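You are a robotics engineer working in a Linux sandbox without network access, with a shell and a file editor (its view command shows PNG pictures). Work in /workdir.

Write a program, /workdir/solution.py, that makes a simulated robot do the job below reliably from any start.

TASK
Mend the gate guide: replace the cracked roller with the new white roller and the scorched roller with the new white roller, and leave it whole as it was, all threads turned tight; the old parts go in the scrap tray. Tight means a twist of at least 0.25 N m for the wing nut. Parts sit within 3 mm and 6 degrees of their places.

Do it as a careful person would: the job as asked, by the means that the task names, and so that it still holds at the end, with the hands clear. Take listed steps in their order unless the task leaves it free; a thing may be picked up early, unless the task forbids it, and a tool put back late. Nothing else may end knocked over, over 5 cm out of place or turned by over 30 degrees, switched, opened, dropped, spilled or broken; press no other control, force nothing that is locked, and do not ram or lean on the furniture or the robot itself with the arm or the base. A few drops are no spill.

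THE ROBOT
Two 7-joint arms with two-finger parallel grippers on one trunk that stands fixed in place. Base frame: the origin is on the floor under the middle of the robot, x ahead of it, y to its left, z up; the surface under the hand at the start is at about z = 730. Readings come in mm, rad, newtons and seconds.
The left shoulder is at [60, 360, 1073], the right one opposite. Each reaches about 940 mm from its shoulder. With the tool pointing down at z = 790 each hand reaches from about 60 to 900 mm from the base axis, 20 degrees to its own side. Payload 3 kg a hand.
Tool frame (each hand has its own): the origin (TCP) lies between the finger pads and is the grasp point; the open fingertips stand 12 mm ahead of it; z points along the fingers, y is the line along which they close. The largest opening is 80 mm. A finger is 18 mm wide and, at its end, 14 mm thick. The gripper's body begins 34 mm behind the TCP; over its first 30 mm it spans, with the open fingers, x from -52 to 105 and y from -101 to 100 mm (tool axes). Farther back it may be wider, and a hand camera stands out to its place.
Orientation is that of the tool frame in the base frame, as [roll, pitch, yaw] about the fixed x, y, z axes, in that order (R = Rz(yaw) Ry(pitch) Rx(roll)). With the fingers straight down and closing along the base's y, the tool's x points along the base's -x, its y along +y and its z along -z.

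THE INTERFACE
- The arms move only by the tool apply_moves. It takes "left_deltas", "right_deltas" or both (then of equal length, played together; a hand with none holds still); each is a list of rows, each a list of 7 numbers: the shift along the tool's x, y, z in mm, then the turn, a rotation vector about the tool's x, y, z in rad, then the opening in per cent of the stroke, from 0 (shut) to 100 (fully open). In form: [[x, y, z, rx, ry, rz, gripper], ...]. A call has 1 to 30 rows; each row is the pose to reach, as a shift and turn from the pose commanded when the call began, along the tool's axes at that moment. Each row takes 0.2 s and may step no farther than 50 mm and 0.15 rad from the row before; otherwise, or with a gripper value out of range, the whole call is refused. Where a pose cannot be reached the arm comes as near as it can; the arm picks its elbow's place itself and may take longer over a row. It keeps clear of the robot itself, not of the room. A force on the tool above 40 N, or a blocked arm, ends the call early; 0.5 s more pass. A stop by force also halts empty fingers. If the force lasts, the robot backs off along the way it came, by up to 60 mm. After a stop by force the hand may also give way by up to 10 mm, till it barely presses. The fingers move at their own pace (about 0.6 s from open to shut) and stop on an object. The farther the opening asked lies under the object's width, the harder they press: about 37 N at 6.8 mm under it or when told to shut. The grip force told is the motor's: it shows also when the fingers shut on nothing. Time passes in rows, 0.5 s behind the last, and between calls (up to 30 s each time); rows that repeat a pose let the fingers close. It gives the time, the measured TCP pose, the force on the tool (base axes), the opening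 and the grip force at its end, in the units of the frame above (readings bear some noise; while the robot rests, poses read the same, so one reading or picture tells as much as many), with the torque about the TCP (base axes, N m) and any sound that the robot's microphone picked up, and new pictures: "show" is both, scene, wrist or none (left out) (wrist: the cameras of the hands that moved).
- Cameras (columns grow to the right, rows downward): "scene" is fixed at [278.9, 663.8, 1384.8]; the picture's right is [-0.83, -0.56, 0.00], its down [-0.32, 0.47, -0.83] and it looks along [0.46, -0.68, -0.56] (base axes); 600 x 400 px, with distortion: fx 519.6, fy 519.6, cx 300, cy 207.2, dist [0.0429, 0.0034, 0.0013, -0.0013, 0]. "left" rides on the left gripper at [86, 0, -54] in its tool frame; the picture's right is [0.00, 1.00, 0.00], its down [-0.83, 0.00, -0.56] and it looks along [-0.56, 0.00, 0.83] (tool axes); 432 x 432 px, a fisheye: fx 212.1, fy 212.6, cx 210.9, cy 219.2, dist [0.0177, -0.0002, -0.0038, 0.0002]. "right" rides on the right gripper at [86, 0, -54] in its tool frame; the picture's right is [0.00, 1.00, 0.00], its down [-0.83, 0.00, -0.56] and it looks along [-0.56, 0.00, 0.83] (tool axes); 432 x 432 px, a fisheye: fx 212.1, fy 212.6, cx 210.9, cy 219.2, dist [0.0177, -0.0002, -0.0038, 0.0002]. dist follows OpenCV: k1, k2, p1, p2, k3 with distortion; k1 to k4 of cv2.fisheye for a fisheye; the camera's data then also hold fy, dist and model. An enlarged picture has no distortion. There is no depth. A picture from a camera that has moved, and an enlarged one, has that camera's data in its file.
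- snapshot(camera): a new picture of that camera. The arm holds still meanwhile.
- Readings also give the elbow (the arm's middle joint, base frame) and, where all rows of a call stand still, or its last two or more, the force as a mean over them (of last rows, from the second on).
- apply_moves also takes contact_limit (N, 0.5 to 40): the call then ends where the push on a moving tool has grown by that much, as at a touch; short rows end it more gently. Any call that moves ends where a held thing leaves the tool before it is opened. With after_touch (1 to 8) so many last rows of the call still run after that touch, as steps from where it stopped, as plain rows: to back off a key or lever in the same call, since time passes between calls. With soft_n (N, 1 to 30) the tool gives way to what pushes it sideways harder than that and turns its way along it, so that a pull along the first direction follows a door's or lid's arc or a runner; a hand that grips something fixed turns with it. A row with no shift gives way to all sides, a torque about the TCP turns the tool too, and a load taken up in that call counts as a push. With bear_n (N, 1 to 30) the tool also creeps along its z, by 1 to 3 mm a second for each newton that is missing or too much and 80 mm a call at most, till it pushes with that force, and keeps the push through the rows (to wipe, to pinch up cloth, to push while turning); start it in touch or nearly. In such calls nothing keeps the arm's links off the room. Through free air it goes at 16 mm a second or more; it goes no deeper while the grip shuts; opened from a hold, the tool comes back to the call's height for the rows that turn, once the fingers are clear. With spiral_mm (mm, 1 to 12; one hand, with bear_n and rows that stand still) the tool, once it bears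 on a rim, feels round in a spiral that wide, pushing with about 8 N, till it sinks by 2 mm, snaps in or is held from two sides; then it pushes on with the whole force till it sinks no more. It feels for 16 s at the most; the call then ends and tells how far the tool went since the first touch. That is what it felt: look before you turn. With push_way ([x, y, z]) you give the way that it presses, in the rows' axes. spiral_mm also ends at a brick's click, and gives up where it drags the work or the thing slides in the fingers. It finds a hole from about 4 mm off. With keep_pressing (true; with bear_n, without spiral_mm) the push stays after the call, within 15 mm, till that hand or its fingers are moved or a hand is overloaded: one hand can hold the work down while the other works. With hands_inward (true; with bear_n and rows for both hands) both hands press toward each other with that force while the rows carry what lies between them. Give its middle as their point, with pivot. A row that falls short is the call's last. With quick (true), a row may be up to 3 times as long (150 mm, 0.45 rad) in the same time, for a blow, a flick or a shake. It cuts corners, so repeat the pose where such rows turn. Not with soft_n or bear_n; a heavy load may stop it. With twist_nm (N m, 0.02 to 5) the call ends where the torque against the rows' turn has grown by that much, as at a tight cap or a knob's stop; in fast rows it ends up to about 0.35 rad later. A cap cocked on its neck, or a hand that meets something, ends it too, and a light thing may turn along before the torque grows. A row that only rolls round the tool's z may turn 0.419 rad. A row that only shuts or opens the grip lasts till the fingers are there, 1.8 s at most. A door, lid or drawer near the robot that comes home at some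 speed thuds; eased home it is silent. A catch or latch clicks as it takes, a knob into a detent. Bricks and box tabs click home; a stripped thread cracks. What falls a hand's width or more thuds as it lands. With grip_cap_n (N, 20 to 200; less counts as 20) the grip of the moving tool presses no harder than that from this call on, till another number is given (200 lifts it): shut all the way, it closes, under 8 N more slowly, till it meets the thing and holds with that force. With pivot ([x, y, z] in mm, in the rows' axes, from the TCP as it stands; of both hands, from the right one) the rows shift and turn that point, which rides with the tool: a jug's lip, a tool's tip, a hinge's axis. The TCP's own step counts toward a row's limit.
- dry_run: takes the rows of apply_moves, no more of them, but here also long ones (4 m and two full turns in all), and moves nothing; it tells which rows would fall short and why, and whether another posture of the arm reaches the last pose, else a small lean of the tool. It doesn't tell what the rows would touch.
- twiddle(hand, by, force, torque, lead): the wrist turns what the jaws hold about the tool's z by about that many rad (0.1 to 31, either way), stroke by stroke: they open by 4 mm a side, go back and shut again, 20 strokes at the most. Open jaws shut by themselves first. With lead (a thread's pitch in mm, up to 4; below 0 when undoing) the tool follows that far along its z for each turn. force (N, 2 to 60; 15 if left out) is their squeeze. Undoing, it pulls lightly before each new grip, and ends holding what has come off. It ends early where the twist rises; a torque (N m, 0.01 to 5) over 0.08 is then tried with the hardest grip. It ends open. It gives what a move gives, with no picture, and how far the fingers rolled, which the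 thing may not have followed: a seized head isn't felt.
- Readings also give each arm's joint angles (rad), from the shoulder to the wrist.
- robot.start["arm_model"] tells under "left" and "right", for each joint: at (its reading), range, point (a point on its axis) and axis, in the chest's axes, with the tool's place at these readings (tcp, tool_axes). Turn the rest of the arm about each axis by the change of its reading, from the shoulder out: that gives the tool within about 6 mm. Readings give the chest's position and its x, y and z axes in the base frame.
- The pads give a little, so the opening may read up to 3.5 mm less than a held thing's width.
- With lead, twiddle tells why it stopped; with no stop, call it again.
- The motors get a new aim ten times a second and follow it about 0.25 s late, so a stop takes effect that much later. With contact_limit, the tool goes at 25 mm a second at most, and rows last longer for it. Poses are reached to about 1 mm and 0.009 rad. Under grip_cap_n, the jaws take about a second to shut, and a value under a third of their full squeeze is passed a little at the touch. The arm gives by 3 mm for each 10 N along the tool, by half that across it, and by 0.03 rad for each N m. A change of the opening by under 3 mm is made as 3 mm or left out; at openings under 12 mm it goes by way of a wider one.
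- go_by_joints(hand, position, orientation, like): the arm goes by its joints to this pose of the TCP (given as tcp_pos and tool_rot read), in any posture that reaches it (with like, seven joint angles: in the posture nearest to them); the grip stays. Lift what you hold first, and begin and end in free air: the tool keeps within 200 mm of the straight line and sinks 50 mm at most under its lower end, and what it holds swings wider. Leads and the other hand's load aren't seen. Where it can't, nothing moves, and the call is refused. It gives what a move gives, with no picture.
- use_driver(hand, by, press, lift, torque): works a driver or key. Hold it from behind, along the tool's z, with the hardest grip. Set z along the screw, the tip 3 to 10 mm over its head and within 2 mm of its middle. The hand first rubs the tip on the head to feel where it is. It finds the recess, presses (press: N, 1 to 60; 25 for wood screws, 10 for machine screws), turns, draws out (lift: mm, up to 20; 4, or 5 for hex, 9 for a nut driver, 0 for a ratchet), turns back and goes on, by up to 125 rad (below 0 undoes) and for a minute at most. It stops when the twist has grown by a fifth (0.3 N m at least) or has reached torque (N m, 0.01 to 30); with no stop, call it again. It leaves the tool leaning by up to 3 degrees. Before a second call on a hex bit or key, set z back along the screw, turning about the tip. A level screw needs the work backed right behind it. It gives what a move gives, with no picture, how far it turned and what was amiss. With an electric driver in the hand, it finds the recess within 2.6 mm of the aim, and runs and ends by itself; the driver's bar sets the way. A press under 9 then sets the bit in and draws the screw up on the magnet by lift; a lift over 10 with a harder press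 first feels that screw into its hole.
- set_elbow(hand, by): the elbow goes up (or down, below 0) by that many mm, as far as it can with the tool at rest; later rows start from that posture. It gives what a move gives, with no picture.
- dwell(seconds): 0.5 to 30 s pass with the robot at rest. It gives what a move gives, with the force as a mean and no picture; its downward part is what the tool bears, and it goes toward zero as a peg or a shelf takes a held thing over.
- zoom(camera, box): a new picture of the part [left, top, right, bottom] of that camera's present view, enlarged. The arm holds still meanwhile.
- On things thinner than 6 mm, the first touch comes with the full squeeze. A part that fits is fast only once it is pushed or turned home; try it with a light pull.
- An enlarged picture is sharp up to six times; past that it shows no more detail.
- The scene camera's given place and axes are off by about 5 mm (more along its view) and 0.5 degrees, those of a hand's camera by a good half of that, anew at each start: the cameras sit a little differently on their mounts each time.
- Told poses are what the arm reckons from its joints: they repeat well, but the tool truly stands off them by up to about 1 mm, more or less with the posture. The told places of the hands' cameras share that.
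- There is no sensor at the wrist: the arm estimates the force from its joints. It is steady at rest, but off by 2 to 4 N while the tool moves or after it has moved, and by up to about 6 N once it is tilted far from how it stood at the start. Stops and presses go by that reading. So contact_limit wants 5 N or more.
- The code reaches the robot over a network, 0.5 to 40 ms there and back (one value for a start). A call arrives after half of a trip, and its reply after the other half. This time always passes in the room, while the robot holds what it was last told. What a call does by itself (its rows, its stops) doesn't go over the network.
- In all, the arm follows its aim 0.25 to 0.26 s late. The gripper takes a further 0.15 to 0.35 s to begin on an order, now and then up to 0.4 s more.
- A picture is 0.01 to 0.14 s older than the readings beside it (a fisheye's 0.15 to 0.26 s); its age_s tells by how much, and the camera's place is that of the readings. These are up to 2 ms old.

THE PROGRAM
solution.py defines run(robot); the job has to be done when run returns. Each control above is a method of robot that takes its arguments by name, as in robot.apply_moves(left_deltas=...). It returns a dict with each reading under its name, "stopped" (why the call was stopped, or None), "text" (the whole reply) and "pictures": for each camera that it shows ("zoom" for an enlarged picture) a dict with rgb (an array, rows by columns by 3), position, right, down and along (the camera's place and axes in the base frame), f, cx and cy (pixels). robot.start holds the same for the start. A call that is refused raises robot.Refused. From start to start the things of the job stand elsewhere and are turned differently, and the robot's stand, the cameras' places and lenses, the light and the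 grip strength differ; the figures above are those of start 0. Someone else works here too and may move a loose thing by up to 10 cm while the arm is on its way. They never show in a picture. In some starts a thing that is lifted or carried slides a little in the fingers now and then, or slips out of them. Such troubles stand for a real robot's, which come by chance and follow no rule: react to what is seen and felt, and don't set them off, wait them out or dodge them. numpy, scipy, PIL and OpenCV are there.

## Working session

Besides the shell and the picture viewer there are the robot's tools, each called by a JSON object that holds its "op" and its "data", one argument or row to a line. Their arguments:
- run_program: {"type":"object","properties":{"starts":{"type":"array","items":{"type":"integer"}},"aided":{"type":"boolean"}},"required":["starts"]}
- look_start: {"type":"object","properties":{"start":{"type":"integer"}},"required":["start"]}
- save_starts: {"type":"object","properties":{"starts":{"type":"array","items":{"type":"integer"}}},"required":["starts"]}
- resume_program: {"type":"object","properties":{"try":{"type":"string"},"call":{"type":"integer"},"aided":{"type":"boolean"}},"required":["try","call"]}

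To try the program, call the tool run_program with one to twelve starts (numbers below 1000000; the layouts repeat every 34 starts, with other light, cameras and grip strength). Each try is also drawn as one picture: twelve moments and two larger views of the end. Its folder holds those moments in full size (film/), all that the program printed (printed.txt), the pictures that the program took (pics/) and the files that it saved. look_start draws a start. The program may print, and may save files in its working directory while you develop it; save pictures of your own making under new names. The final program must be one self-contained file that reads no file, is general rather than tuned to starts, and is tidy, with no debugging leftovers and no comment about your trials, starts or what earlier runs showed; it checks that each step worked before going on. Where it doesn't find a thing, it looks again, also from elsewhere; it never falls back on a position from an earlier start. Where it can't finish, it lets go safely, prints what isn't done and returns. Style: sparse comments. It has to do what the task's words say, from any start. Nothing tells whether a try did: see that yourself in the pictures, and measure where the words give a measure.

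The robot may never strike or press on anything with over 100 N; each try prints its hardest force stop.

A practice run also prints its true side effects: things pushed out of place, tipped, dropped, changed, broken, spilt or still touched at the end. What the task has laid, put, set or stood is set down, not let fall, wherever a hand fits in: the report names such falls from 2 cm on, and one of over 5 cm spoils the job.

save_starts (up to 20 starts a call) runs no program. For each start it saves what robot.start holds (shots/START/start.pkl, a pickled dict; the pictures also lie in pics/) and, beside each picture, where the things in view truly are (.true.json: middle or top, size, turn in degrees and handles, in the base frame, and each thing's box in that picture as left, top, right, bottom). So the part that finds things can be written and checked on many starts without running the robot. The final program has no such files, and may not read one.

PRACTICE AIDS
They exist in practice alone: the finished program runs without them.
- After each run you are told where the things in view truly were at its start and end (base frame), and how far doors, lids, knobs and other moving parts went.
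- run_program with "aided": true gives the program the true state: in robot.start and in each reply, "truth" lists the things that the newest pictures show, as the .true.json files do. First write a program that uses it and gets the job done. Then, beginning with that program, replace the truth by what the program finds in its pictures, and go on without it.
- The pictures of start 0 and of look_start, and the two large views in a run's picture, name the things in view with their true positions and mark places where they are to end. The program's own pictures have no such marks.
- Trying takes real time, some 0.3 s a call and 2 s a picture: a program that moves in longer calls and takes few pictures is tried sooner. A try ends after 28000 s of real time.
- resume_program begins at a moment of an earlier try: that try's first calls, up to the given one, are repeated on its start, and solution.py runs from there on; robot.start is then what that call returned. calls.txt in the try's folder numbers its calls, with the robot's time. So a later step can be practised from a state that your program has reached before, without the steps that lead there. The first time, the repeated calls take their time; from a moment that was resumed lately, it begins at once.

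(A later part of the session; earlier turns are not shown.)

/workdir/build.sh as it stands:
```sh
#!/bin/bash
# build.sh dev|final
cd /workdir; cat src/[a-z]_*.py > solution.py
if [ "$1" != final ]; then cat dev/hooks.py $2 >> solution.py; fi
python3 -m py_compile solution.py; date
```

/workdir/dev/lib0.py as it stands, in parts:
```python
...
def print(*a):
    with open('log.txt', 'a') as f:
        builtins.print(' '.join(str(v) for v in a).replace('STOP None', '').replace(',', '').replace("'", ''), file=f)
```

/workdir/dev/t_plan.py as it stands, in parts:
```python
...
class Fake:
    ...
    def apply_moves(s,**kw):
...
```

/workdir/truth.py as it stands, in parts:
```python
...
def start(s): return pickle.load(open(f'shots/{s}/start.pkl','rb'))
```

```bash
cd /workdir; grep -h -E " tight (True|False)" runs/029*/log.txt runs/030*/log.txt runs/031*/log.txt runs/033*/log.txt | cut -c1-200
```

```text
 357  732.6   tight True slack 0.06 [0.32, 0.45, 0.47, 0.49, 0.57, 0.54, 0.69]
 425  879.3   tight True slack 0.00 [0.3, 0.62, 0.65]
 368  743.4   tight True slack -0.01 [0.3, 0.45, 0.64]
 436  884.2   tight True slack -0.03 [0.21, 0.5, 0.56]
 360  746.1   tight True slack 0.11 [0.48, 0.92, 0.98]
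 429  893.1   tight True slack 0.09 [0.32, 0.57, 0.61, 0.74]
 372  762.6   tight False slack 0.06 [-0.13, -0.01, -0.09, -0.13, -0.08]
 375  765.0   tight True slack 0.06 [0.63, 0.87]
 450  926.4   tight True slack 0.06 [0.22, 0.23, 0.44, 0.39, 0.32, 0.39, 0.43, 0.54, 0.7]
 387  804.4   tight True slack -0.02 [0.09, 0.23, 0.41, 0.46, 0.52, 0.64]
 455  949.2   tight True slack -0.01 [0.34, 0.53, 0.61]
 386  785.7   tight True slack -0.01 [0.27, 0.37, 0.55, 0.59]
 455  932.3   tight True slack 0.03 [0.2, 0.47, 0.54, 0.64]
 357  751.3   tight True slack 0.17 [0.32, 0.55, 0.61, 0.75, 0.99]
 427  897.1   tight False slack 0.12 [0.18, 0.21, 0.15, 0.23, 0.39]
 432  900.9   tight True slack 0.12 [0.28, 0.4, 0.78, 1.05]
 356  731.1   tight True slack -0.10 [-0.21, -0.11, -0.07, 0.23, 0.3, 0.7, 0.74]
 443  905.9   tight True slack -0.10 [0.11, 0.38, 0.45, 0.62]
 404  817.8   tight False slack 0.10 [0.0, 0.04, 0.03, 0.16, 0.36]
 408  821.0   tight True slack 0.10 [0.39, 0.57, 0.84]
 479  971.8   tight True slack 0.12 [0.3, 0.47, 0.51, 0.62, 0.71, 0.78]
 356  726.2   tight True slack 0.01 [0.37, 0.45, 0.51, 0.59, 0.63]
 428  881.7   tight True slack 0.08 [0.44, 0.61, 0.59, 0.72]
 352  746.0   tight True slack -0.09 [0.17, 0.53, 0.57]
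 424  894.9   tight True slack 0.01 [0.06, 0.33, 0.34, 0.58, 0.51, 0.7]
 353  727.8   tight True slack 0.11 [0.39, 0.69, 0.47, 0.59, 0.65, 0.79]
 442  915.5   tight True slack 0.15 [0.3, 0.35, 0.53, 0.63, 0.5, 0.67, 0.69, 0.81]
 392  802.6   tight True slack -0.02 [0.34, 0.56, 0.47, 0.48, 0.56, 0.66]
 465  953.1   tight True slack 0.01 [0.2, 0.36, 0.47, 0.39, 0.51, 0.61, 0.79]
 387  789.4   tight True slack 0.06 [0.29, 0.49, 0.54, 0.68, 0.67]
 459  940.0   tight True slack 0.07 [0.37, 0.48, 0.52, 0.59, 0.55, 0.68, 0.62]
 352  716.5   tight True slack -0.13 [-0.05, 0.31, 0.35, 0.41, 0.46]
 420  859.4   tight True slack -0.13 [0.33, 0.3, 0.56]
 351  713.8   tight True slack 0.16 [0.62, 0.68, 0.9]
 424  858.0   tight True slack 0.17 [0.29, 0.47, 0.58, 0.58, 0.71, 0.72, 0.75]
 352  716.6   tight True slack 0.03 [0.19, 0.34, 0.52, 0.46, 0.59, 0.69]
 424  865.6   tight True slack 0.04 [0.09, 0.3, 0.55, 0.69]
 360  745.2   tight True slack -0.06 [-0.04, -0.17, -0.09, 0.16, 0.5, 0.47, 0.57]
 438  905.7   tight True slack 0.15 [0.15, 0.03, 0.27, 0.32, 0.65, 0.7, 0.7, 0.68, 0.66, 0.92]
 375  761.5   tight True slack -0.08 [0.13, 0.33, 0.48, 0.45, 0.59]
 439  874.9   tight False slack 0.00 [0.05, 0.06, 0.0, 0.04, -0.04]
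 449  912.4   tight True slack -0.02 [0.33, 0.5, 0.61]
 361  737.0   tight True slack 0.08 [0.19, 0.33, 0.31, 0.35, 0.34, 0.39, 0.52, 0.58, 0.51, 0.61, 0.69]
 431  888.9   tight True slack 0.05 [0.39, 0.5, 0.57, 0.71]
 378  762.2   tight True slack 0.10 [0.28, 0.16, 0.41, 0.28, 0.5, 0.5, 0.58, 0.8]
 529 1037.7   tight True slack -0.08 [0.35, 0.39, 0.45, 0.47, 0.39, 0.54, 0.53]
 352  722.0   tight False slack -0.07 [0.03, 0.01, -0.02, -0.01, 0.13]
 357  725.9   tight True slack -0.07 [-0.07, 0.12, 0.45, 0.67]
 430  880.9   tight True slack 0.04 [0.43, 0.47, 0.41, 0.61, 0.62]
 375  751.9   tight True slack 0.02 [-0.02, 0.15, 0.29, 0.42, 0.38, 0.5, 0.5, 0.6, 0.67]
 447  908.5   tight True slack -0.03 [0.28, 0.38, 0.5, 0.65]
 401  782.6   tight True slack -0.14 [0.04, 0.11, 0.16, 0.26, 0.26, 0.29, 0.43, 0.39, 0.35, 0.46, 0.63]
 474  942.7   tight True slack 0.16 [0.2, 0.37, 0.46, 0.57, 0.63, 0.73, 0.79]
 387  780.8   tight True slack 0.10 [0.24, 0.32, 0.47, 0.56, 0.57, 0.53, 0.66, 0.65]
 461  939.9   tight True slack -0.05 [0.1, 0.28, 0.45, 0.62]
 356  735.2   tight True slack 0.03 [0.5, 0.52, 0.55, 0.57, 0.69]
 430  900.3   tight True slack 0.04 [-0.03, 0.05, 0.21, 0.44, 0.8, 0.84]
 355  715.1   tight True slack 0.00 [0.21, 0.36, 0.39, 0.38, 0.43, 0.5, 0.67]
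 425  873.0   tight True slack 0.00 [0.43, 0.6, 0.65]
 368  737.2   tight True slack 0.11 [0.32, 0.41, 0.54, 0.66, 0.61, 0.8]
 437  883.2   tight True slack 0.06 [0.5, 0.58, 0.6, 0.66]
 355  737.5   tight True slack -0.01 [-0.02, 0.32, 0.52, 0.85]
 429  894.8   tight True slack 0.07 [0.11, 0.26, 0.38, 0.38, 0.42, 0.5, 0.72, 0.7]
 353  712.8   tight True slack 0.10 [0.28, 0.55, 0.5, 0.49, 0.58, 0.75]
 425  868.8   tight True slack 0.22 [0.41, 0.63, 0.81, 0.81]
 378  772.2   tight True slack 0.05 [0.16, 0.32, 0.47, 0.49, 0.5, 0.61, 0.56, 0.49, 0.61, 0.7]
 452  921.7   tight True slack 0.04 [0.17, 0.34, 0.41, 0.39, 0.41, 0.61, 0.48, 0.5, 0.72]
 353  721.2   tight True slack 0.00 [0.12, 0.33, 0.42, 0.48, 0.54, 0.61]
 426  876.3   tight True slack 0.02 [0.42, 0.54, 0.48, 0.54, 0.76]
 411  820.2   tight True slack -0.02 [0.23, 0.46, 0.47, 0.6]
 483  969.0   tight True slack -0.07 [0.21, 0.36, 0.44, 0.44, 0.45, 0.54]
 423  856.2   tight True slack 0.05 [0.26, 0.47, 0.62, 0.65]
 492 1009.1   tight True slack 0.02 [0.18, 0.34, 0.76, 0.7]
 378  775.0   tight True slack 0.07 [0.04, 0.13, 0.27, 0.38, 0.4, 0.44, 0.47, 0.44, 0.47, 0.59, 0.66]
 451  932.1   tight False slack 0.23 [0.1, 0.16, 0.16, 0.12, 0.28]
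 455  935.2   tight True slack 0.23 [0.46, 0.85, 1.07]
 351  731.5   tight True slack 0.09 [-0.16, -0.05, 0.72, 1.01]
 388  837.4   tight True slack 0.18 [1.02, 1.1]
 460  990.9   tight True slack 0.04 [0.43, 0.58, 0.54, 0.56, 0.55, 0.78]
 396  830.2   tight True slack -0.01 [0.09, 0.3, 0.33, 0.38, 0.44, 0.48, 0.65]
 464  979.1   tight True slack -0.06 [0.06, 0.54, 0.66]
 603 1257.2   tight False slack 0.14 [0.05, 0.09, 0.13, 0.31, 0.58]
 606 1260.2   tight True slack 0.14 [0.94, 1.18]
 678 1423.3   tight True slack -0.09 [0.26, 0.51, 0.63]
 472  978.0   tight True slack 0.01 [0.21, 0.42, 0.34, 0.46, 0.48, 0.54, 0.66]
 541 1125.5   tight True slack -0.03 [0.34, 0.47, 0.55, 0.62]
 436  916.4   tight True slack 0.14 [0.57, 0.66, 0.68, 0.66, 0.51, 0.75, 0.82]
 509 1072.0   tight True slack 0.01 [0.25, 0.42, 0.5, 0.6, 0.56]
 477  975.5   tight False slack -0.11 [-0.16, -0.18, -0.22, 0.31, -0.17]
 485  981.9   tight True slack -0.11 [0.77, -0.18, -0.09, 0.12, 0.27, 0.55, 0.67]
 555 1124.8   tight True slack -0.10 [0.21, 0.34, 0.39, 0.39, 0.53]
 518 1080.0   tight True slack 0.08 [0.4, 0.59, 0.64, 0.65]
 587 1235.1   tight True slack -0.13 [0.39, 0.32, 0.72]
 420  834.0   tight True slack 0.13 [0.36, 0.54, 0.54, 0.63, 0.62, 0.65, 0.59, 0.75, 0.83]
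 495  992.2   tight True slack 0.10 [0.45, 0.35, 0.51, 0.5, 0.57, 0.66, 0.79]
 373  768.2   tight True slack -0.12 [0.13, 0.32, 0.46, 0.66]
 442  922.3   tight True slack -0.12 [0.1, 0.22, 0.41, 0.68]
```

```bash
cd /workdir; ls runs/034_start217; sed -n '338,358p;476,500p' runs/034_start217/calls.txt | cut -c1-220; awk '$1>=320 && $1<=530' runs/034_start217/log.txt | cut -c1-260 | grep -v -E "lower|load v" | head -60
```

```text
calls.txt
film
film.png
joints.txt
log.txt
pics
printed.txt
solution.py
views.pkl
338 676.9 s apply_moves
339 679.0 s apply_moves
340 682.9 s apply_moves
341 685.0 s apply_moves
342 689.0 s apply_moves
343 695.3 s apply_moves
344 699.0 s apply_moves
345 705.3 s apply_moves
346 709.0 s apply_moves
347 715.1 s apply_moves
348 715.8 s apply_moves
349 716.5 s apply_moves
350 717.2 s apply_moves
351 718.4 s apply_moves
352 719.3 s apply_moves
353 721.4 s apply_moves
354 721.4 s zoom
355 721.6 s zoom
356 723.0 s apply_moves
357 723.9 s apply_moves
358 723.9 s zoom
476 921.8 s zoom
477 923.2 s apply_moves
478 924.1 s apply_moves
479 924.1 s zoom
480 928.1 s apply_moves
481 928.2 s zoom
482 928.4 s zoom
483 929.7 s apply_moves
484 930.6 s apply_moves
485 930.6 s zoom
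486 934.1 s apply_moves
487 935.6 s apply_moves
488 937.1 s apply_moves
489 938.5 s apply_moves
490 940.2 s apply_moves
491 940.9 s apply_moves
492 941.6 s apply_moves
493 942.3 s apply_moves
494 943.1 s apply_moves
495 943.8 s apply_moves
496 944.5 s apply_moves
497 945.2 s apply_moves
498 945.9 s apply_moves
499 946.7 s apply_moves
500 947.4 s apply_moves
 322  628.4   run_down 9.2
 347  715.1    ! apply_moves stopped in row 27 (right hand): the torque grew by the amount asked; the commanded pose is now the measured one
 350  717.2   tight True slack -0.18 [0.22, 0.32, 0.5]
 354  721.4   brack v81 right True 0.81 bracket [699.4 -67.3 794. ] yaw -129.0 tilt 0.1 | ERR [-0.6 -0.3 -0. ] true yaw -129.0 tilt 0
 358  723.9   sight v83 right True 0.65 wing nut [732.4 -27.4 843.7] yaw 0.5 tilt 2.4 | ERR [ 0.4 -0.4 -0.3] true yaw -180.0 tilt 0
 358  723.9 STEP screw the second wing nut tight cpu 54
 363  730.7   sight v85 right True 0.75 wing nut [ 603.1 -221.4  754.7] yaw 14.3 tilt 0.1 | ERR [ 0.1 -0.4  0.7] true yaw -166.0 tilt 0
 363  730.7   pick - right wing nut 19.5 [ 603.1 -221.4  756.7] [-0.1 -0.  14.3] stretch 485 cost 0.6 to bracket 0
 370  744.6   brack v86 right True 0.91 bracket [699.  -67.8 794. ] yaw -128.7 tilt 0.0 | ERR [-1.  -0.8  0. ] true yaw -129.0 tilt 0
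 376  752.0   brack v88 right True 0.95 bracket [699.3 -67.6 794. ] yaw -128.7 tilt 0.0 | ERR [-0.7 -0.6  0. ] true yaw -129.0 tilt 0
 380  754.5   sight v90 right True 0.71 wing nut [ 667.1 -108.5  853.4] yaw 23.2 tilt 0.2 | ERR [ 0.1 -0.5  0.4] true yaw -157.0 tilt 0
 382  758.9   brack v91 right True 0.88 bracket [699.  -67.8 794. ] yaw -128.7 tilt 0.0 | ERR [-1.  -0.8  0. ] true yaw -129.0 tilt 0
 386  761.5   sight v93 right True 0.70 wing nut [ 666.9 -108.5  853.4] yaw 23.4 tilt 0.3 | ERR [-0.1 -0.5  0.4] true yaw -157.0 tilt 0
 390  769.7   run_down 9.3
 415  856.3    ! apply_moves stopped in row 27 (right hand): the torque grew by the amount asked; the commanded pose is now the measured one
 422  861.9   tight True slack -0.17 [-0.14, -0.11, -0.07, 0.1, 0.33, 0.38, 0.68]
 426  866.3   brack v94 right True 0.84 bracket [698.9 -68.5 794. ] yaw -129.1 tilt 0.1 | ERR [-1.1 -1.5 -0. ] true yaw -129.0 tilt 0
 430  868.9   sight v96 right True 0.62 wing nut [ 666.7 -108.6  844.4] yaw -9.3 tilt 0.1 | ERR [-0.3 -0.6  0.4] true yaw 171.0 tilt 0
 430  868.9 STEP check the scrap tray cpu 59
 433  876.6   sight v97 left True 0.83 scrap tray [843.5 330.5 757. ] yaw -90.2 tilt 0.0 | ERR [0.5 0.5 1. ] true yaw -90.0 tilt 0
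 437  879.2   sight v99 left True 0.86 old roller [844.5 372.6 773.8] yaw -89.3 tilt 0.1 | ERR [0.5 0.6 1.8] true yaw -90.0 tilt 0
 439  882.7   sight v100 left True 0.81 scrap tray [845.  329.9 757. ] yaw -90.4 tilt 0.1 | ERR [ 2.  -0.1  1. ] true yaw -90.0 tilt 0
 443  885.2   sight v102 left True 0.86 old roller [823.5 288.6 774.2] yaw -80.2 tilt 0.1 | ERR [-0.5  0.6  2.2] true yaw -78.0 tilt 0
 446  893.3   brack v103 right True 0.86 bracket [698.8 -68.2 794. ] yaw -128.7 tilt 0.0 | ERR [-1.2 -1.2 -0. ] true yaw -129.0 tilt 0
 450  895.9   sight v105 right True 0.66 wing nut [732.2 -27.6 843.9] yaw 0.2 tilt 0.6 | ERR [ 0.2 -0.6 -0.1] true yaw -180.0 tilt 0
 475  921.6   brack v106 right True 0.85 bracket [699.4 -67.5 794. ] yaw -128.7 tilt 0.1 | ERR [-0.6 -0.5 -0. ] true yaw -129.0 tilt 0
 479  924.1   sight v108 right True 0.64 wing nut [732.5 -27.5 843.7] yaw -0.5 tilt 0.6 | ERR [ 0.5 -0.5 -0.3] true yaw 180.0 tilt 0
 479  924.1 PROBE -1 -0.07 yaw 0.2 -> -0.5 [-0.1, -0.09, -0.06, -0.14, -0.18, -0.01, -0.18, -0.22, -0.2, 0.02, 0.0, 0.0, 0.18, 0.25, 0.38, 0.6]
 481  928.1   brack v109 right True 0.85 bracket [699.2 -67.3 794. ] yaw -129.0 tilt 0.1 | ERR [-0.8 -0.3 -0. ] true yaw -129.0 tilt 0
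 485  930.6   sight v111 right True 0.67 wing nut [732.4 -27.4 843.6] yaw -0.6 tilt 1.7 | ERR [ 0.4 -0.4 -0.4] true yaw 180.0 tilt 0
 520  965.3   brack v112 right True 0.88 bracket [699.2 -68.2 794. ] yaw -129.1 tilt 0.1 | ERR [-0.8 -1.2  0. ] true yaw -129.0 tilt 0
 524  968.0   sight v114 right True 0.63 wing nut [732.3 -27.7 844.4] yaw 17.0 tilt 0.8 | ERR [-0.7 -0.7  0.4] true yaw -163.0 tilt 0
 524  968.0 PROBE 1 -0.26 yaw -0.6 -> 17.0 [-0.01, -0.02, -0.13, -0.11, 0.15, 0.02, -0.06, -0.01, -0.06, -0.07, -0.33, -0.17, -0.22, -0.2, -0.33, -0.1, -0.08, -0.27, 0.02, -0.0, -0.03, -0.13, -0.03, -0.0, 0.01, -0.31]
 526  972.9   brack v115 right True 0.85 bracket [698.9 -68.2 794. ] yaw -128.9 tilt 0.1 | ERR [-1.1 -1.2 -0. ] true yaw -129.0 tilt 0
 530  975.4   sight v117 right True 0.62 wing nut [ 667.  -108.3  843.8] yaw -9.3 tilt 0.2 | ERR [-0.  -0.3 -0.2] true yaw 171.0 tilt 0
```

```bash
cd /workdir; cat > solution.py <<'EOF'
import numpy as np
def run(robot):
    def nuts(r):
        return [(t['centre'], t.get('yaw'), t.get('tilt')) for t in r.get('truth', []) if t['name'] == 'wing nut' and t['centre'][0] > 700]
    r = robot.snapshot(camera='right'); print(nuts(r), robot.start['right_gripper_width'], robot.start['right_tcp_pos'], robot.start['right_tool_rot'])
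    for by in [0.095] * 6 + [0.02] * 28:
        r = robot.apply_moves(right_deltas=[[0, 0, 0, 0, 0, -by, 100 * 25 / 80]], show='wrist')
        print(by, r['right_moment'], r['right_wrist_force'], r['right_gripper_width'], round(np.degrees(r['right_tool_rot'][2]), 1), nuts(r))
EOF
```

```text
(no output)
```

{"op": "resume_program", "data": {
  "try": "034_start217",
  "call": 489,
  "aided": true
}}

```text
start 217: the program ran to its end; ended at 965 s after 35 calls; force stops 0; side effects: guide nut0 is still touched; picture: runs/035_start217/film.png
truly, at the start (base frame, mm): guide bracket middle [699.0, -67.0, 794.0], turned -129.0 degrees; white roller middle [873.0, 123.0, 768.0], turned -130.0 degrees; white roller middle [906.0, -184.0, 768.0], turned -139.0 degrees; bridge bar middle [699.0, -67.0, 827.0], turned -129.0 degrees; wing nut middle [732.0, -26.0, 844.0], turned -129.0 degrees; wing nut middle [667.0, -107.0, 844.0], turned -129.0 degrees; cracked roller middle [732.0, -26.0, 794.0], turned -129.0 degrees; scorched roller middle [667.0, -107.0, 794.0], turned -129.0 degrees; scrap tray top [843.0, 330.0, 746.0], turned -90.0 degrees; brown job board middle [763.0, 60.0, 736.0], turned -90.0 degrees
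truly, at the end (base frame, mm): guide bracket middle [700.0, -67.0, 794.0], turned -129.0 degrees; white roller middle [732.0, -27.0, 794.0], turned -160.0 degrees; white roller middle [667.0, -108.0, 794.0], turned -132.0 degrees; bridge bar middle [700.0, -68.0, 827.0], turned -129.0 degrees; wing nut middle [733.0, -27.0, 844.0], turned -162.0 degrees; wing nut middle [667.0, -108.0, 844.0], turned 171.0 degrees; cracked roller middle [844.0, 372.0, 772.0], turned -90.0 degrees; scorched roller middle [824.0, 288.0, 772.0], turned -78.0 degrees; scrap tray top [843.0, 330.0, 746.0], turned -90.0 degrees; brown job board middle [763.0, 60.0, 736.0], turned -90.0 degrees; leaflet middle [1078.0, 60.0, 863.0], turned -90.0 degrees; scrap tray middle [843.0, 330.0, 756.0], turned -90.0 degrees
180.0, 0)]
0.02 [0.05, -0.18, -0.16] [-0.1, 0.2, -0.4] 25.3 -146.0 [([732.0, -27.0, 844.0], 180.0, 0)]
0.02 [0.23, -0.12, -0.14] [-0.2, 0.2, -0.4] 25.3 -145.0 [([732.0, -27.0, 844.0], 180.0, 0)]
0.02 [-0.06, -0.29, -0.29] [-0.2, 0.2, -0.4] 25.3 -143.6 [([732.0, -27.0, 844.0], 180.0, 0)]
0.02 [-0.02, -0.16, -0.32] [0.2, 0.7, -0.5] 25.3 -142.6 [([732.0, -27.0, 844.0], 180.0, 0)]
0.02 [-0.02, -0.07, -0.06] [0.5, 0.5, -0.8] 25.3 -141.3 [([732.0, -27.0, 844.0], 180.0, 0)]
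0.02 [-0.05, -0.1, -0.03] [-0.1, 0.4, -0.3] 25.3 -140.2 [([732.0, -27.0, 844.0], 180.0, 0)]
0.02 [0.1, -0.13, -0.19] [0.1, 0.1, 0.0] 25.3 -138.9 [([732.0, -27.0, 844.0], 180.0, 0)]
0.02 [0.13, -0.1, -0.11] [0.1, 0.0, -0.1] 25.3 -137.9 [([732.0, -27.0, 844.0], 180.0, 0)]
0.02 [0.12, -0.17, -0.26] [0.0, -0.1, -0.1] 25.3 -136.9 [([732.0, -27.0, 844.0], 180.0, 0)]
0.02 [0.16, -0.08, -0.1] [-0.2, -0.1, -0.2] 25.3 -135.6 [([732.0, -27.0, 844.0], 180.0, 0)]
0.02 [0.23, -0.19, -0.17] [-0.4, -0.3, -0.2] 25.3 -134.6 [([732.0, -27.0, 844.0], 180.0, 0)]
0.02 [0.17, -0.14, -0.19] [0.4, -0.6, -0.1] 25.3 -133.3 [([732.0, -27.0, 844.0], 180.0, 0)]
0.02 [0.22, 0.01, -0.51] [-3.7, -2.2, 0.8] 19.8 -132.5 [([732.0, -27.0, 844.0], -173.0, 0)]
0.02 [0.01, -0.08, -0.22] [-0.1, -0.2, -0.3] 25.3 -130.8 [([732.0, -27.0, 844.0], -173.0, 0)]
0.02 [0.11, -0.27, 0.01] [-0.2, -0.4, -0.4] 25.3 -129.8 [([732.0, -27.0, 844.0], -173.0, 0)]
0.02 [0.07, -0.34, -0.1] [-0.2, -0.5, -0.2] 25.3 -128.8 [([732.0, -27.0, 844.0], -173.0, 0)]
0.02 [0.13, -0.07, -0.24] [0.2, -0.4, 0.1] 25.3 -127.4 [([732.0, -27.0, 844.0], -173.0, 0)]
0.02 [0.11, -0.05, -0.23] [0.2, -0.6, 0.0] 25.3 -126.4 [([732.0, -27.0, 844.0], -173.0, 0)]
0.02 [0.04, -0.09, -0.16] [0.7, -0.4, 0.0] 25.3 -125.4 [([732.0, -27.0, 844.0], -173.0, 0)]
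0.02 [0.27, 0.12, -0.18] [1.1, -0.4, -0.8] 19.8 -124.3 [([733.0, -27.0, 844.0], -162.0, 0)]
0.02 [0.15, 0.15, -0.16] [0.6, -1.0, -0.5] 25.1 -123.1 [([733.0, -27.0, 844.0], -162.0, 0)]
0.02 [0.12, 0.1, -0.18] [0.6, -0.9, -0.9] 25.1 -121.7 [([733.0, -27.0, 844.0], -162.0, 0)]
0.02 [0.09, 0.18, -0.23] [0.5, -1.0, -0.8] 25.1 -120.7 [([733.0, -27.0, 844.0], -162.0, 0)]
0.02 [0.23, -0.1, -0.14] [0.2, -1.0, -0.7] 25.1 -119.7 [([733.0, -27.0, 844.0], -162.0, 0)]
0.02 [0.24, -0.12, -0.21] [0.2, -0.9, -0.8] 25.1 -118.3 [([733.0, -27.0, 844.0], -162.0, 0)]
0.02 [0.24, -0.03, -0.23] [-0.2, -0.9, -0.8] 25.1 -117.3 [([733.0, -27.0, 844.0], -162.0, 0)]
0.02 [0.05, -0.23, -0.21] [-0.4, -1.1, -0.5] 25.1 -115.9 [([733.0, -27.0, 844.0], -162.0, 0)]
```

```bash
cd /workdir; ./build.sh final; wc solution.py; sed -n 1,550p solution.py
```

```text
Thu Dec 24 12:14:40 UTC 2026
 1536  9025 75408 solution.py
"""Mends the gate guide: nuts off, bar off, old rollers to the tray, new rollers on, bar on, nuts tight.

Things are found by fitting their edges to the hand cameras' pictures. Lengths are in mm, angles in rad.
"""
from collections import namedtuple
from itertools import islice, product
from operator import itemgetter

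import cv2
import numpy as np
from scipy.spatial import ConvexHull
from scipy.spatial.transform import Rotation

PI = np.pi
ORIGIN, UP = np.zeros(3), np.array([0.0, 0.0, 1.0])
DOWN = np.diag([-1.0, 1.0, -1.0])
first = itemgetter(0)


# ---------------------------------------------------------------- geometry

def rot(x=0.0, y=0.0, z=0.0):
    return cv2.Rodrigues(np.array([x, y, z], float))[0]


def rotvec(R):
    return Rotation.from_matrix(R).as_rotvec()


def wrap(angle, period=2 * PI):
    return (angle + period / 2) % period - period / 2


def norm(v):
    return np.linalg.norm(v, axis=-1)


def at_height(p, z):
    return np.array([p[0], p[1], z], float)


def tool_axes(heading, pitch=0.0):
    """Fingers down with the camera behind them as seen along `heading`; `pitch` swings the fingertips forward."""
    return rot(z=heading) @ rot(y=-pitch) @ DOWN


def turns(count, span=2 * PI):
    return np.arange(count) * span / count


def around(reach, step):
    return np.arange(-(reach // step), reach // step + 1) * step


def grid(centre, reach, step, rise=0):
    axes = [around(r, step) for r in (*np.broadcast_to(reach, 2), rise)]
    return np.stack(np.meshgrid(*axes), -1).reshape(-1, 3) + np.asarray(centre, float)


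def corners(boxes):
    return np.array([(x, y, z) for b in boxes for x in b[:, 0] for y in b[:, 1] for z in b[:, 2]])


class Pose:
    def __init__(self, p=ORIGIN, R=np.eye(3)):
        self.p, self.R = np.array(p, float), R

    def __matmul__(self, other):
        if isinstance(other, Pose):
            return Pose(self @ other.p, self.R @ other.R)
        return np.asarray(other) @ self.R.T + self.p

    def inv(self):
        return Pose(-self.R.T @ self.p, self.R.T)

    def shifted(self, by):
        return Pose(self.p + by, self.R)

    def raised(self, by):
        return self.shifted(by * UP)

    def turned(self, by):
        return Pose(self.p, rot(z=by) @ self.R)

    @property
    def yaw(self):
        return np.arctan2(self.R[1, 0], self.R[0, 0])

    @property
    def tilt(self):
        return np.arccos(np.clip(self.R[2, 2], -1, 1))


class Shape:
    """Convex solids, and points on their edges. A row of `edges`: point, tangent, two face normals, is-a-crease."""

    def __init__(self, solids=(), edges=np.zeros((0, 13))):
        self.solids, self.edges = list(solids), edges

    def __add__(self, other):
        return Shape(self.solids + other.solids, np.vstack([self.edges, other.edges]))

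    @property
    def points(self):
        return self.edges[:, :3]

    def moved(self, pose):
        solids = [(n @ pose.R.T, d - n @ pose.R.T @ pose.p) for n, d in self.solids]
        e = self.edges
        vectors = (e[:, 3:12].reshape(-1, 3) @ pose.R.T).reshape(-1, 9)
        return Shape(solids, np.hstack([pose @ e[:, :3], vectors, e[:, 12:]]))

    def blank(self):
        return Shape(self.solids)

    def hides(self, points, eye):
        hidden = np.zeros(len(points), bool)
        for n, d in self.solids:
            a, b = points @ n.T + d + 0.03, n @ eye + d + 0.03
            cut = a / np.where(a == b, 1e-9, a - b)
            enter = np.where(a > b, cut, 0).max(1, initial=0)
            leave = np.where(a < b, cut, 1).min(1, initial=1)
            hidden |= enter < leave
        return hidden

    def outline(self, eye, most=None):
        e = self.edges
        to_eye = eye - e[:, :3]
        a, b = (to_eye * e[:, 6:9]).sum(1) > 0, (to_eye * e[:, 9:12]).sum(1) > 0
        e = e[(a != b) | (a & b & (e[:, 12] > 0))]
        if most and len(e) > most:
            e = e[np.linspace(0, len(e) - 1, most).astype(int)]
        e = e[~self.hides(e[:, :3], eye)]
        return e[:, :3], e[:, 3:6]


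def hull(points, spacing=3.0, crease=0.9):
    points = np.array(points, float)
    h = ConvexHull(points)
    edges, due = [], 0.5
    for i, neighbours in enumerate(h.neighbors):
        for k, j in enumerate(neighbours):
            n, m = h.equations[i, :3], h.equations[j, :3]
            if j > i and n @ m < 0.9999:
                a, b = points[np.delete(h.simplices[i], k)]
                count, due = divmod(due + norm(b - a) / spacing, 1)
                edges += [[*(a + (b - a) * (s + 0.5) / count), *((b - a) / norm(b - a)), *n, *m, n @ m < np.cos(crease)]
                          for s in range(int(count))]
    planes = np.unique(h.equations.round(5), axis=0)
    return Shape([(planes[:, :3], planes[:, 3])], np.array(edges).reshape(-1, 13))


def box(x, y, z, spacing=4.0):
    return hull([(a, b, c) for a in x for b in y for c in z], spacing)


def lathe(profile, spacing=2.5, sides=28):
    angles = np.arange(sides) * 2 * PI / sides
    return hull([(r * np.cos(a), r * np.sin(a), z) for r, z in profile for a in angles], spacing)


def ring(radius, z, facing=1, x=0.0, spacing=2.0):
    angles = np.arange(0, 2 * PI, spacing / radius)
    return Shape([], np.array([[x + radius * np.cos(a), radius * np.sin(a), z, -np.sin(a), np.cos(a), 0,
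                                0, 0, facing, 0, 0, facing, 1] for a in angles]))


# ---------------------------------------------------------------- the things, each with its origin under its middle

BOARD_TOP, BOARD_THICK = 742.0, 12.0
POST_X = (-52.0, 52.0)
BASE_TOP, ROLLER_SEAT, BAR_SEAT, NUT_SEAT, STUD_TOP = 20.7, 26.0, 80.0, 90.0, 104.0
THREAD_PITCH, THREAD_LENGTH = 1.5, 9.3
TRAY_FLOOR = 4.0

BOARD = box((-200, 200), (-430, 430), (-BOARD_THICK, 0), 12)
TRAY = hull([(a * x, b * y, z) for a in (-1, 1) for b in (-1, 1) for x, y, z in ((82, 62, 0), (84, 64, 28))], 6)
BRACKET = box((-94.5, 94.5), (-39.5, 39.5), (0.5, BASE_TOP))
BAR = box((-80, 80), (-16, 16), (0, 10), 3)
for post_x in POST_X:
    BAR += ring(5.8, 10, x=post_x, spacing=1.2)
    for piece in ([(12, 22), (12, 25.5)], [(8, 26), (8, 79), (6.8, 80)], [(4.7, 80), (4.7, 102), (3.9, STUD_TOP)]):
        BRACKET += lathe(piece).moved(Pose([post_x, 0, 0]))
ROLLER = lathe([(26, 0), (26, 6), (20, 8)]) + lathe([(20, 8), (20, 50), (18, 52)]) + ring(8.9, 52) + ring(8.9, 0, -1)
WING = [(9.5, 3.8), (19.8, 8.3), (24.4, 17.8), (23.8, 20.3), (22.3, 22.8), (20.5, 23.9), (18.6, 24), (16.9, 23.5),
        (12, 19.7), (7.3, 12)]
NUT = lathe([(11, 0), (9, 12)], 1.3) + ring(5.7, 12, spacing=1.0) + ring(5.7, 0, -1, spacing=1.0)
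for wing_side in (-1, 1):
    NUT += hull([(wing_side * x, y, z) for x, z in WING for y in (-1.7, 1.7)], 1.6, 1.3)


def fingers(opening):
    pad = box((-9, 9), (0, 9.8), (-6.2, 8.9), 1.2) + box((-9, 9), (9.8, 14.5), (-6.2, 8.9), 1.2)
    profile = (8, -6.3), (15, -6.3), (15, -23), (27, -23), (15, -35), (27, -35)
    link = hull([(x, y, z) for x in (-9.2, 9.2) for y, z in profile])
    finger = (pad + link.blank()).moved(Pose([0, opening / 2, 0]))
    return finger + finger.moved(Pose(R=rot(z=PI))) + box((-22, 22), (-102, 102), (-90, -33)).blank()


BODY_BOXES = np.array([[(-24, -101, -60), (24, 101, -34)], [(-34, -103, -100), (34, 103, -52)],
                       [(-53, -45, -100), (0, 45, -45)], [(68, -20, -100), (108, 20, -42)],
                       [(-62, -62, -260), (62, 62, -100)]], float)
BODY_CORNERS = corners(BODY_BOXES)
WRIST_BOXES = np.array([[(-60, -135, -60), (60, 135, 60)]], float)


def hand_boxes(opening):
    """Lower and upper corners of the fingers, the gripper's body, its camera and its flange, in the tool's frame."""
    y = opening / 2
    return np.vstack([[[(-9, y, -8), (9, y + 15, 12)], [(-9, -y - 15, -8), (9, -y, 12)],
                       [(-10, y + 8, -34), (10, y + 27, -10)], [(-10, -y - 27, -34), (10, -y - 8, -10)]], BODY_BOXES])


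# Blue against red, as a logarithm and counted from the board's colour.
RED, BROWN, GREY, BLUE = (-9, -0.35), (-0.25, 0.1), (0.11, 0.55), (0.7, 9)


def shows(colour, tints):
    coolness = tints[..., 2] - tints[..., 0]
    return (colour[0] < coolness) & (coolness < colour[1])


class Thing:
    """`period` is the turn after which it looks the same; `rests` and `leans` are the (roll, pitch) it may lie at."""
    shape, half, height, period = None, (0, 0), 0.0, PI
    colour, grain, least_score = GREY, 2.0, 0.5
    rests, leans, holes = [(0, 0)], [], []

    def __init__(self, name, pose):
        self.name, self.pose = name, pose

    @property
    def middle(self):
        return self.pose @ (self.height / 2 * UP)

    @property
    def points(self):
        return self.pose @ self.shape.points

    @property
    def radius(self):
        return float(np.hypot(self.half[0], self.height / 2))

    @property
    def toppled(self):
        return self.pose.tilt > 0.3

    def gap_to(self, points):
        """Level distance from its footprint."""
        if self.toppled or not self.period:
            return norm(points[..., :2] - self.middle[:2]) - (self.radius if self.toppled else self.half[0])
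        over = np.abs((self.pose.inv() @ points)[..., :2]) - self.half
        return norm(np.maximum(over, 0)) + np.minimum(over.max(-1), 0)

    def surface(self, points):
        """Height of its upper side at these points, 0 beside it."""
        return (self.gap_to(points) < 0) * (self.middle[2] + self.height / 2)

    def postures(self, tilts):
        spans = [(roll, pitch, 2 * PI if roll % PI or pitch % PI else self.period) for roll, pitch in tilts]
        return [Pose(R=rot(z=yaw) @ rot(y=pitch) @ rot(x=roll)) @ Pose(-self.height / 2 * UP)
                for roll, pitch, span in spans for yaw in turns(max(1, round(span * self.radius / 5.5)), span)]


class Board(Thing):
    shape, half = BOARD, (200, 430)

    def spots(self, margin, step):
        return self.pose @ grid(ORIGIN, np.subtract(self.half, margin), step)


class Bracket(Thing):
    shape, half, height, colour, grain, least_score = BRACKET, (95, 40), STUD_TOP, BLUE, 1.0, 0.55

    def surface(self, points):
        return (self.gap_to(points) < 0) * (self.pose.p[2] + BASE_TOP)


class Tray(Thing):
    shape, half, height, colour, grain = TRAY, (84, 64), 28.0, RED, 2.5

    def surface(self, points):
        gap = self.gap_to(points)
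        return (gap < 0) * (self.pose.p[2] + np.where(gap < -3, TRAY_FLOOR, self.height))


Hold = namedtuple("Hold", "kind tool width doubt")


class Part(Thing):
    """`seat` is its place in the bracket's frame. It is properly pinched along y at the first of its `grips`."""
    grips, width, widest_grip = [], 0.0, 66.0

    def __init__(self, name, pose, seat=None):
        super().__init__(name, pose)
        self.seat, self.fallen = seat, False

    def proper_holds(self):
        for heading in [] if self.toppled else turns(2 if self.period else 24):
            for pitch in (0, 0.07, 0.14, 0.21, 0.28, 0.35, 0.45, 0.55, 0.62, -0.2, -0.4, -0.6, -0.8, -1.0):
                tool = self.pose @ Pose(self.grips[0], tool_axes(heading, pitch))
                yield Hold((pitch, heading * self.period), tool, self.width, 0)

    def rough_holds(self):
        """Level pinches from all sides, good enough to fetch it out of a corner or to stand it up."""
        facing, points = np.arctan2(*self.pose.R[1::-1, 2 if self.toppled else 0]), self.points
        for index, grip in enumerate(self.pose @ self.grips):
            for turn in turns(24):
                frame = Pose(grip, rot(z=facing + turn))
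                x, y, _ = (frame.inv() @ points).T
                low, high = np.percentile(y[np.abs(x) < 9], [0, 100])
                for pitch in around(1.1, 0.12) if high - low < self.widest_grip else []:
                    tool = frame @ Pose([0, (low + high) / 2, 0], tool_axes(0, pitch))
                    yield Hold((index, turn, pitch), tool, high - low, 8 + 12 * abs(np.sin(2 * turn)))


class Roller(Part):
    shape, half, height, period, least_score = ROLLER, (26, 26), 52.0, 0, 0.42
    rests = [(0, 0), (0, PI), (0, 1.71)]
    leans = [(0, pitch) for pitch in np.arange(0.2, 3.0, 0.22)]
    holes = [ORIGIN]
    grips, width = np.outer([49.5, 32, 20], UP), 39.5


class OldRoller(Roller):
    colour = BROWN


class Bar(Part):
    shape, half, height, least_score = BAR, (80, 16), 10.0, 0.6
    rests = [(0, 0), (0.8, 0), (PI / 2, 0)]
    leans = [(roll, pitch) for roll in around(1.3, 0.4) for pitch in (0, 0.12, 0.25, 0.45)]
    holes = [np.array([x, 0, 0]) for x in POST_X]
    grips, width, widest_grip = np.outer([13, 5], UP), 31.8, 41.0


class Nut(Part):
    shape, half, height, least_score = NUT, (25, 11), 24.0, 0.45
    rests = [(0, 0), (PI, 0), (2.09, 0), (1.75, -0.18), (1.75, 0.18)]
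    leans = [(roll, pitch) for roll in turns(9, PI) for pitch in around(1.2, 0.37)]
    holes = [ORIGIN]
    grips, width = np.outer([14, 17.8, 8], UP), 19.5

# ---------------------------------------------------------------- pictures

MOUNT = Pose([86.1, 0, -54.1], np.array([[0, 1, 0], [-0.82645, 0, -0.56301], [-0.56301, 0, 0.82645]]).T)


def sample(image, uv):
    flat = uv.reshape(-1, uv.shape[-2], 2).astype(np.float32)
    return cv2.remap(image, flat, None, cv2.INTER_LINEAR).reshape(*uv.shape[:-1], -1)


def project(lens, points):
    """Pixels of points that are given in the camera's frame."""
    xy, z = points[..., :2], points[..., 2:]
    if lens.get("model") == "fisheye":
        r = np.maximum(norm(xy)[..., None], 1e-9)
        angle = np.arctan2(r, z)
        flat = xy / r * angle * np.polyval([*lens["dist"][::-1], 1], np.minimum(angle, 1.5) ** 2)
    else:
        flat = xy / np.maximum(z, 1e-3)
    return flat * [lens["f"], lens.get("fy", lens["f"])] + [lens["cx"], lens["cy"]]


class View:
    """A picture of a hand's camera with the directions of its edges. `cover` is what stands in the way."""

    def __init__(self, hand, picture, opening):
        self.hand, self.lens, self.opening = hand, picture, opening
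        axes = np.array([picture["right"], picture["down"], picture["along"]]).T
        self.tool = Pose(picture["position"], Rotation.from_matrix(axes).as_matrix()) @ MOUNT.inv()
        self.rgb = np.asarray(picture["rgb"], np.float32)
        smooth = cv2.GaussianBlur(self.rgb, (0, 0), max(1.0, picture["f"] / 480))
        level = cv2.GaussianBlur(self.rgb, (0, 0), 4.0) + 15
        mix = np.float32([[0.33, 0.33, 0.33], [1.2, 0, -1.2], [-0.6, 1.2, -0.6]]).T
        self.gx, self.gy = (cv2.Sobel(smooth, -1, a, 1 - a, scale=0.125) / level @ mix for a in (1, 0))
        xx, yy, xy = (self.gx ** 2).sum(2), (self.gy ** 2).sum(2), (self.gx * self.gy).sum(2)
        self.noise = max(0.008, 2.5 * float(np.sqrt(np.percentile((xx + yy)[level[..., 0] > 25], 40))))
        self.field = np.dstack([xx - yy, 2 * xy, xx + yy]) / (xx + yy + self.noise ** 2)[..., None]
        self.clear = np.zeros(self.rgb.shape[:2], np.float32)
        self.clear[3:-3, 3:-3] = 1
        self.blurred, self.cover = {}, Shape()

    @property
    def camera(self):
        return self.tool @ self.hand.mount

    def pixels(self, points):
        return project(self.lens, self.camera.inv() @ points)

    def mask_hand(self):
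        y = self.opening / 2
        pad = (-1, 10), (15.5, 10), (-1, -7), (15.5, -7)
        link = (7, -6), (16, -6), (29, -23), (12, -40), (29, -40)
        body = (-22, -32), (24, -32), (40, -100)
        pieces = [[(x, s * (y + b), z) for x in (-10, 10) for b, z in side] for s in (-1, 1) for side in (pad, link)]
        pieces += [[(x, b, z) for x, z in body for b in (a, a + 26)] for a in range(-104, 104, 26)]
        for piece in pieces:
            uv = np.clip(self.pixels(self.tool @ np.array(piece)), -5000, 5000).astype(np.int32)
            cv2.fillConvexPoly(self.clear, cv2.convexHull(uv), 0)
        if self.lens.get("model") == "fisheye":
            v, u = np.indices(self.clear.shape)
            self.clear[np.hypot(u - self.lens["cx"], v - self.lens["cy"]) > 1.08 * self.lens["f"]] = 0

    def colours(self, points):
        """Logarithm of the colour at each point; NaN where it isn't in view."""
        uv = np.clip(self.pixels(points), -9999, 9999)
        hidden = self.cover.hides(points.reshape(-1, 3), self.camera.p).reshape(*points.shape[:-1], 1)
        return np.where(hidden | (sample(self.clear, uv) < 0.9), np.nan, np.log(sample(self.rgb, uv) + 8))

    def tints(self, points):
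        return self.colours(points) - self.hand.board_colour

    def oddness(self, spots, colour, known):
        """How much of this colour shows round each spot that the known points don't account for."""
        tints = np.log(cv2.GaussianBlur(self.rgb, (0, 0), 1.0) + 8) - self.hand.board_colour
        explained = np.zeros(self.clear.shape, np.uint8)
        for paint in {RED, BLUE} - {colour}:
            explained |= cv2.dilate(shows(paint, tints).astype(np.uint8), np.ones((5, 5)))
        for u, v in np.clip(self.pixels(known), -99, 9999):
            cv2.circle(explained, (round(u), round(v)), 6 if colour is BROWN else 4, 1, -1)
        odd = self.clear * (explained == 0) * shows(colour, tints)
        if colour is BROWN:
            odd *= self.field[..., 2] > 0.55
        return sample(cv2.GaussianBlur(odd, (0, 0), 7), np.clip(self.pixels(spots), -99, 9999))[:, 0]

    def directions(self, blur):
        blur = round(2 * np.log2(max(blur, 0.7)))
        if blur not in self.blurred:
            f = cv2.GaussianBlur(self.field * self.clear[..., None], (0, 0), 2 ** (blur / 2))
            self.blurred[blur] = np.dstack([f[..., :2] / (0.75 * f[..., 2:] + 0.25), self.clear])
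        return self.blurred[blur]

    def trace(self, points, tangents):
        """Pixels and unit normals of edge points that are given in the camera's frame."""
        uv = project(self.lens, points)
        along = project(self.lens, points + 0.2 * tangents) - uv
        along /= norm(along)[..., None] + 1e-9
        return np.clip(uv, -9999, 9999), along[..., ::-1] * [1, -1]

    def agreement(self, points, tangents, blur=0.7):
        """How well the picture's edges run along these (base frame): about 0 for clutter, up to 1."""
        back = self.camera.inv()
        uv, n = self.trace(back @ points, tangents @ back.R.T)
        f = sample(self.directions(blur), uv)
        match = (n[..., 0] ** 2 - n[..., 1] ** 2) * f[..., 0] + 2 * n[..., 0] * n[..., 1] * f[..., 1]
        return (match * f[..., 2]).sum(-1) / np.maximum(f[..., 2].sum(-1), max(30, 0.5 * uv.shape[-2]))

    def outline(self, shape, pose, most=None):
        eye = self.camera.p
        points, tangents = shape.outline(pose.inv() @ eye, most)
        seen = ~self.cover.hides(pose @ points, eye)
        return points[seen], tangents[seen]

    def score(self, shape, pose):
        points, tangents = self.outline(shape, pose)
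        return float(self.agreement(pose @ points, tangents @ pose.R.T)) if len(points) > 8 else 0.0

    def nearest_edges(self, uv, normals, reach):
        """For each point the offset of the likeliest edge along its normal, and a weight for it."""
        steps = np.arange(-np.ceil(reach) - 1, np.ceil(reach) + 1.1, 0.5)
        lines = uv[:, None] + steps[:, None] * normals[:, None]
        gx, gy = sample(self.gx, lines), sample(self.gy, lines)
        nx, ny = normals[:, :1, None], normals[:, 1:, None]
        strength = norm(gx * nx + gy * ny)
        clean = np.maximum(strength - 1.5 * norm(gy * nx - gx * ny), 0) * sample(self.clear, lines)[..., 0]
        left, mid, right = strength[:, :-2], strength[:, 1:-1], strength[:, 2:]
        worth = (clean / (clean + 2 * self.noise))[:, 1:-1] * ((mid >= left) & (mid > right) & (mid > 0.7 * self.noise))
        best = np.arange(len(uv)), (worth * np.exp(-(steps[1:-1] / reach) ** 2)).argmax(1)
        between = 0.25 * (right[best] - left[best]) / np.maximum(2 * mid[best] - left[best] - right[best], 1e-9)
        return steps[1:-1][best[1]] + np.clip(between, -0.25, 0.25), worth[best]


def fit_edges(terms, spread, step):
    """Parameters x, expected within `spread` of zero, that lay the shapes' edges on the pictures' edges.

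    A term is (view, shape, place); place(x) is the shape's pose in the camera's frame.
    """
    spread = np.maximum(spread, 1e-6)
    x = np.zeros(len(spread))
    for reach in step * np.array([1.4, 0.9, 0.55, 0.3, 0.3]):
        rows, gaps, weights, widths = [], [], [], []
        for view, shape, place in terms:
            pose = place(x)
            points, tangents = view.outline(shape, view.camera @ pose)
            if not len(points):
                continue
            uv, normals = view.trace(pose @ points, tangents @ pose.R.T)
            width = max(2.0, reach * view.lens["f"] / np.median(norm(pose @ points)))
            gap, weight = view.nearest_edges(uv, normals, width)
            moved = [project(view.lens, place(x + nudge) @ points) - uv for nudge in np.diag(spread * 1e-3)]
            rows.append((np.array(moved) * normals).sum(-1).T * 1e3)
            gaps.append(gap)
            weights.append(weight)
            widths.append(np.full(len(gap), 0.4 * width))
        if not rows:
            break
        J, gap, weight, width = np.vstack(rows), np.hstack(gaps), np.hstack(weights), np.hstack(widths)
        change = np.zeros(len(x))
        for _ in range(5):
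            w = 0.5 * weight / (1 + ((gap - J @ change) / width) ** 2) ** 2
            change = np.linalg.solve(J.T * w @ J + np.eye(len(x)), J.T @ (w * gap) - x / spread)
        x = x + change * spread
    return x


def nudged(pose, x):
    """The pose shifted by x[:3] and turned about its own origin by x[3:], in the parent's axes."""
    return Pose(pose.p + x[:3], rot(*x[3:]) @ pose.R)


def search(views, shape, postures, spots, step, keep=3, settle=lambda posture, spots: spots):
    """The likeliest poses of a shape, out of each posture shifted to each spot."""
    tiles, tile_of = np.unique(np.round((spots - spots.mean(0)) / max(50, 25 * step)), axis=0, return_inverse=True)
    found = []
    for tile in range(len(tiles)):
        for posture in postures:
            here = settle(posture, spots[tile_of.ravel() == tile])
            centre, scores = here.mean(0), [np.zeros(len(here))]
            for view in views:
                points, tangents = view.outline(shape, posture.shifted(centre), 110)
                if len(points) > 8:
                    blur = 0.45 * step * view.lens["f"] / norm(centre + posture.p - view.camera.p)
                    scores.append(view.agreement(posture @ points + here[:, None], tangents @ posture.R.T, blur))
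            total = np.max(scores, 0) + np.sum(scores, 0)
            found.append((total.max(), posture.shifted(here[total.argmax()])))
    return [pose for _, pose in sorted(found, key=first, reverse=True)[:keep]]


def best_fit(views, shape, poses, spread, step):
    """Refines each pose and gives the best as (score, pose)."""
    fits = []
    for pose in poses:
        terms = [(view, shape, lambda x, back=view.camera.inv(): back @ nudged(pose, x)) for view in views]
        fitted = nudged(pose, fit_edges(terms, spread, step))
        fits.append((np.mean([view.score(shape, fitted) for view in views]), fitted))
    return max(fits, key=first)


def fit_mount(views, own, shape, pose):
    """Fits the camera's seat on its hand along with a shape's pose, as (score, seat, pose). `own` shows the fingers."""
    hand, pads = own.hand, fingers(own.opening)
    for step in (2, 1.2):
        seat = hand.mount
        terms = [(v, shape, lambda x, v=v: (v.tool @ nudged(seat, x[:6])).inv() @ nudged(pose, x[6:])) for v in views]
        terms.append((own, pads, lambda x: nudged(seat, x[:6]).inv()))
        x = fit_edges(terms, [1, 1, 1, 0.004, 0.004, 0.004, 2, 2, 1, 0, 0, 0.02], step)
        hand.mount, pose = nudged(seat, x[:6]), nudged(pose, x[6:])
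    return np.mean([view.score(shape, pose) for view in views] + [own.score(pads, own.tool)]), hand.mount, pose
```

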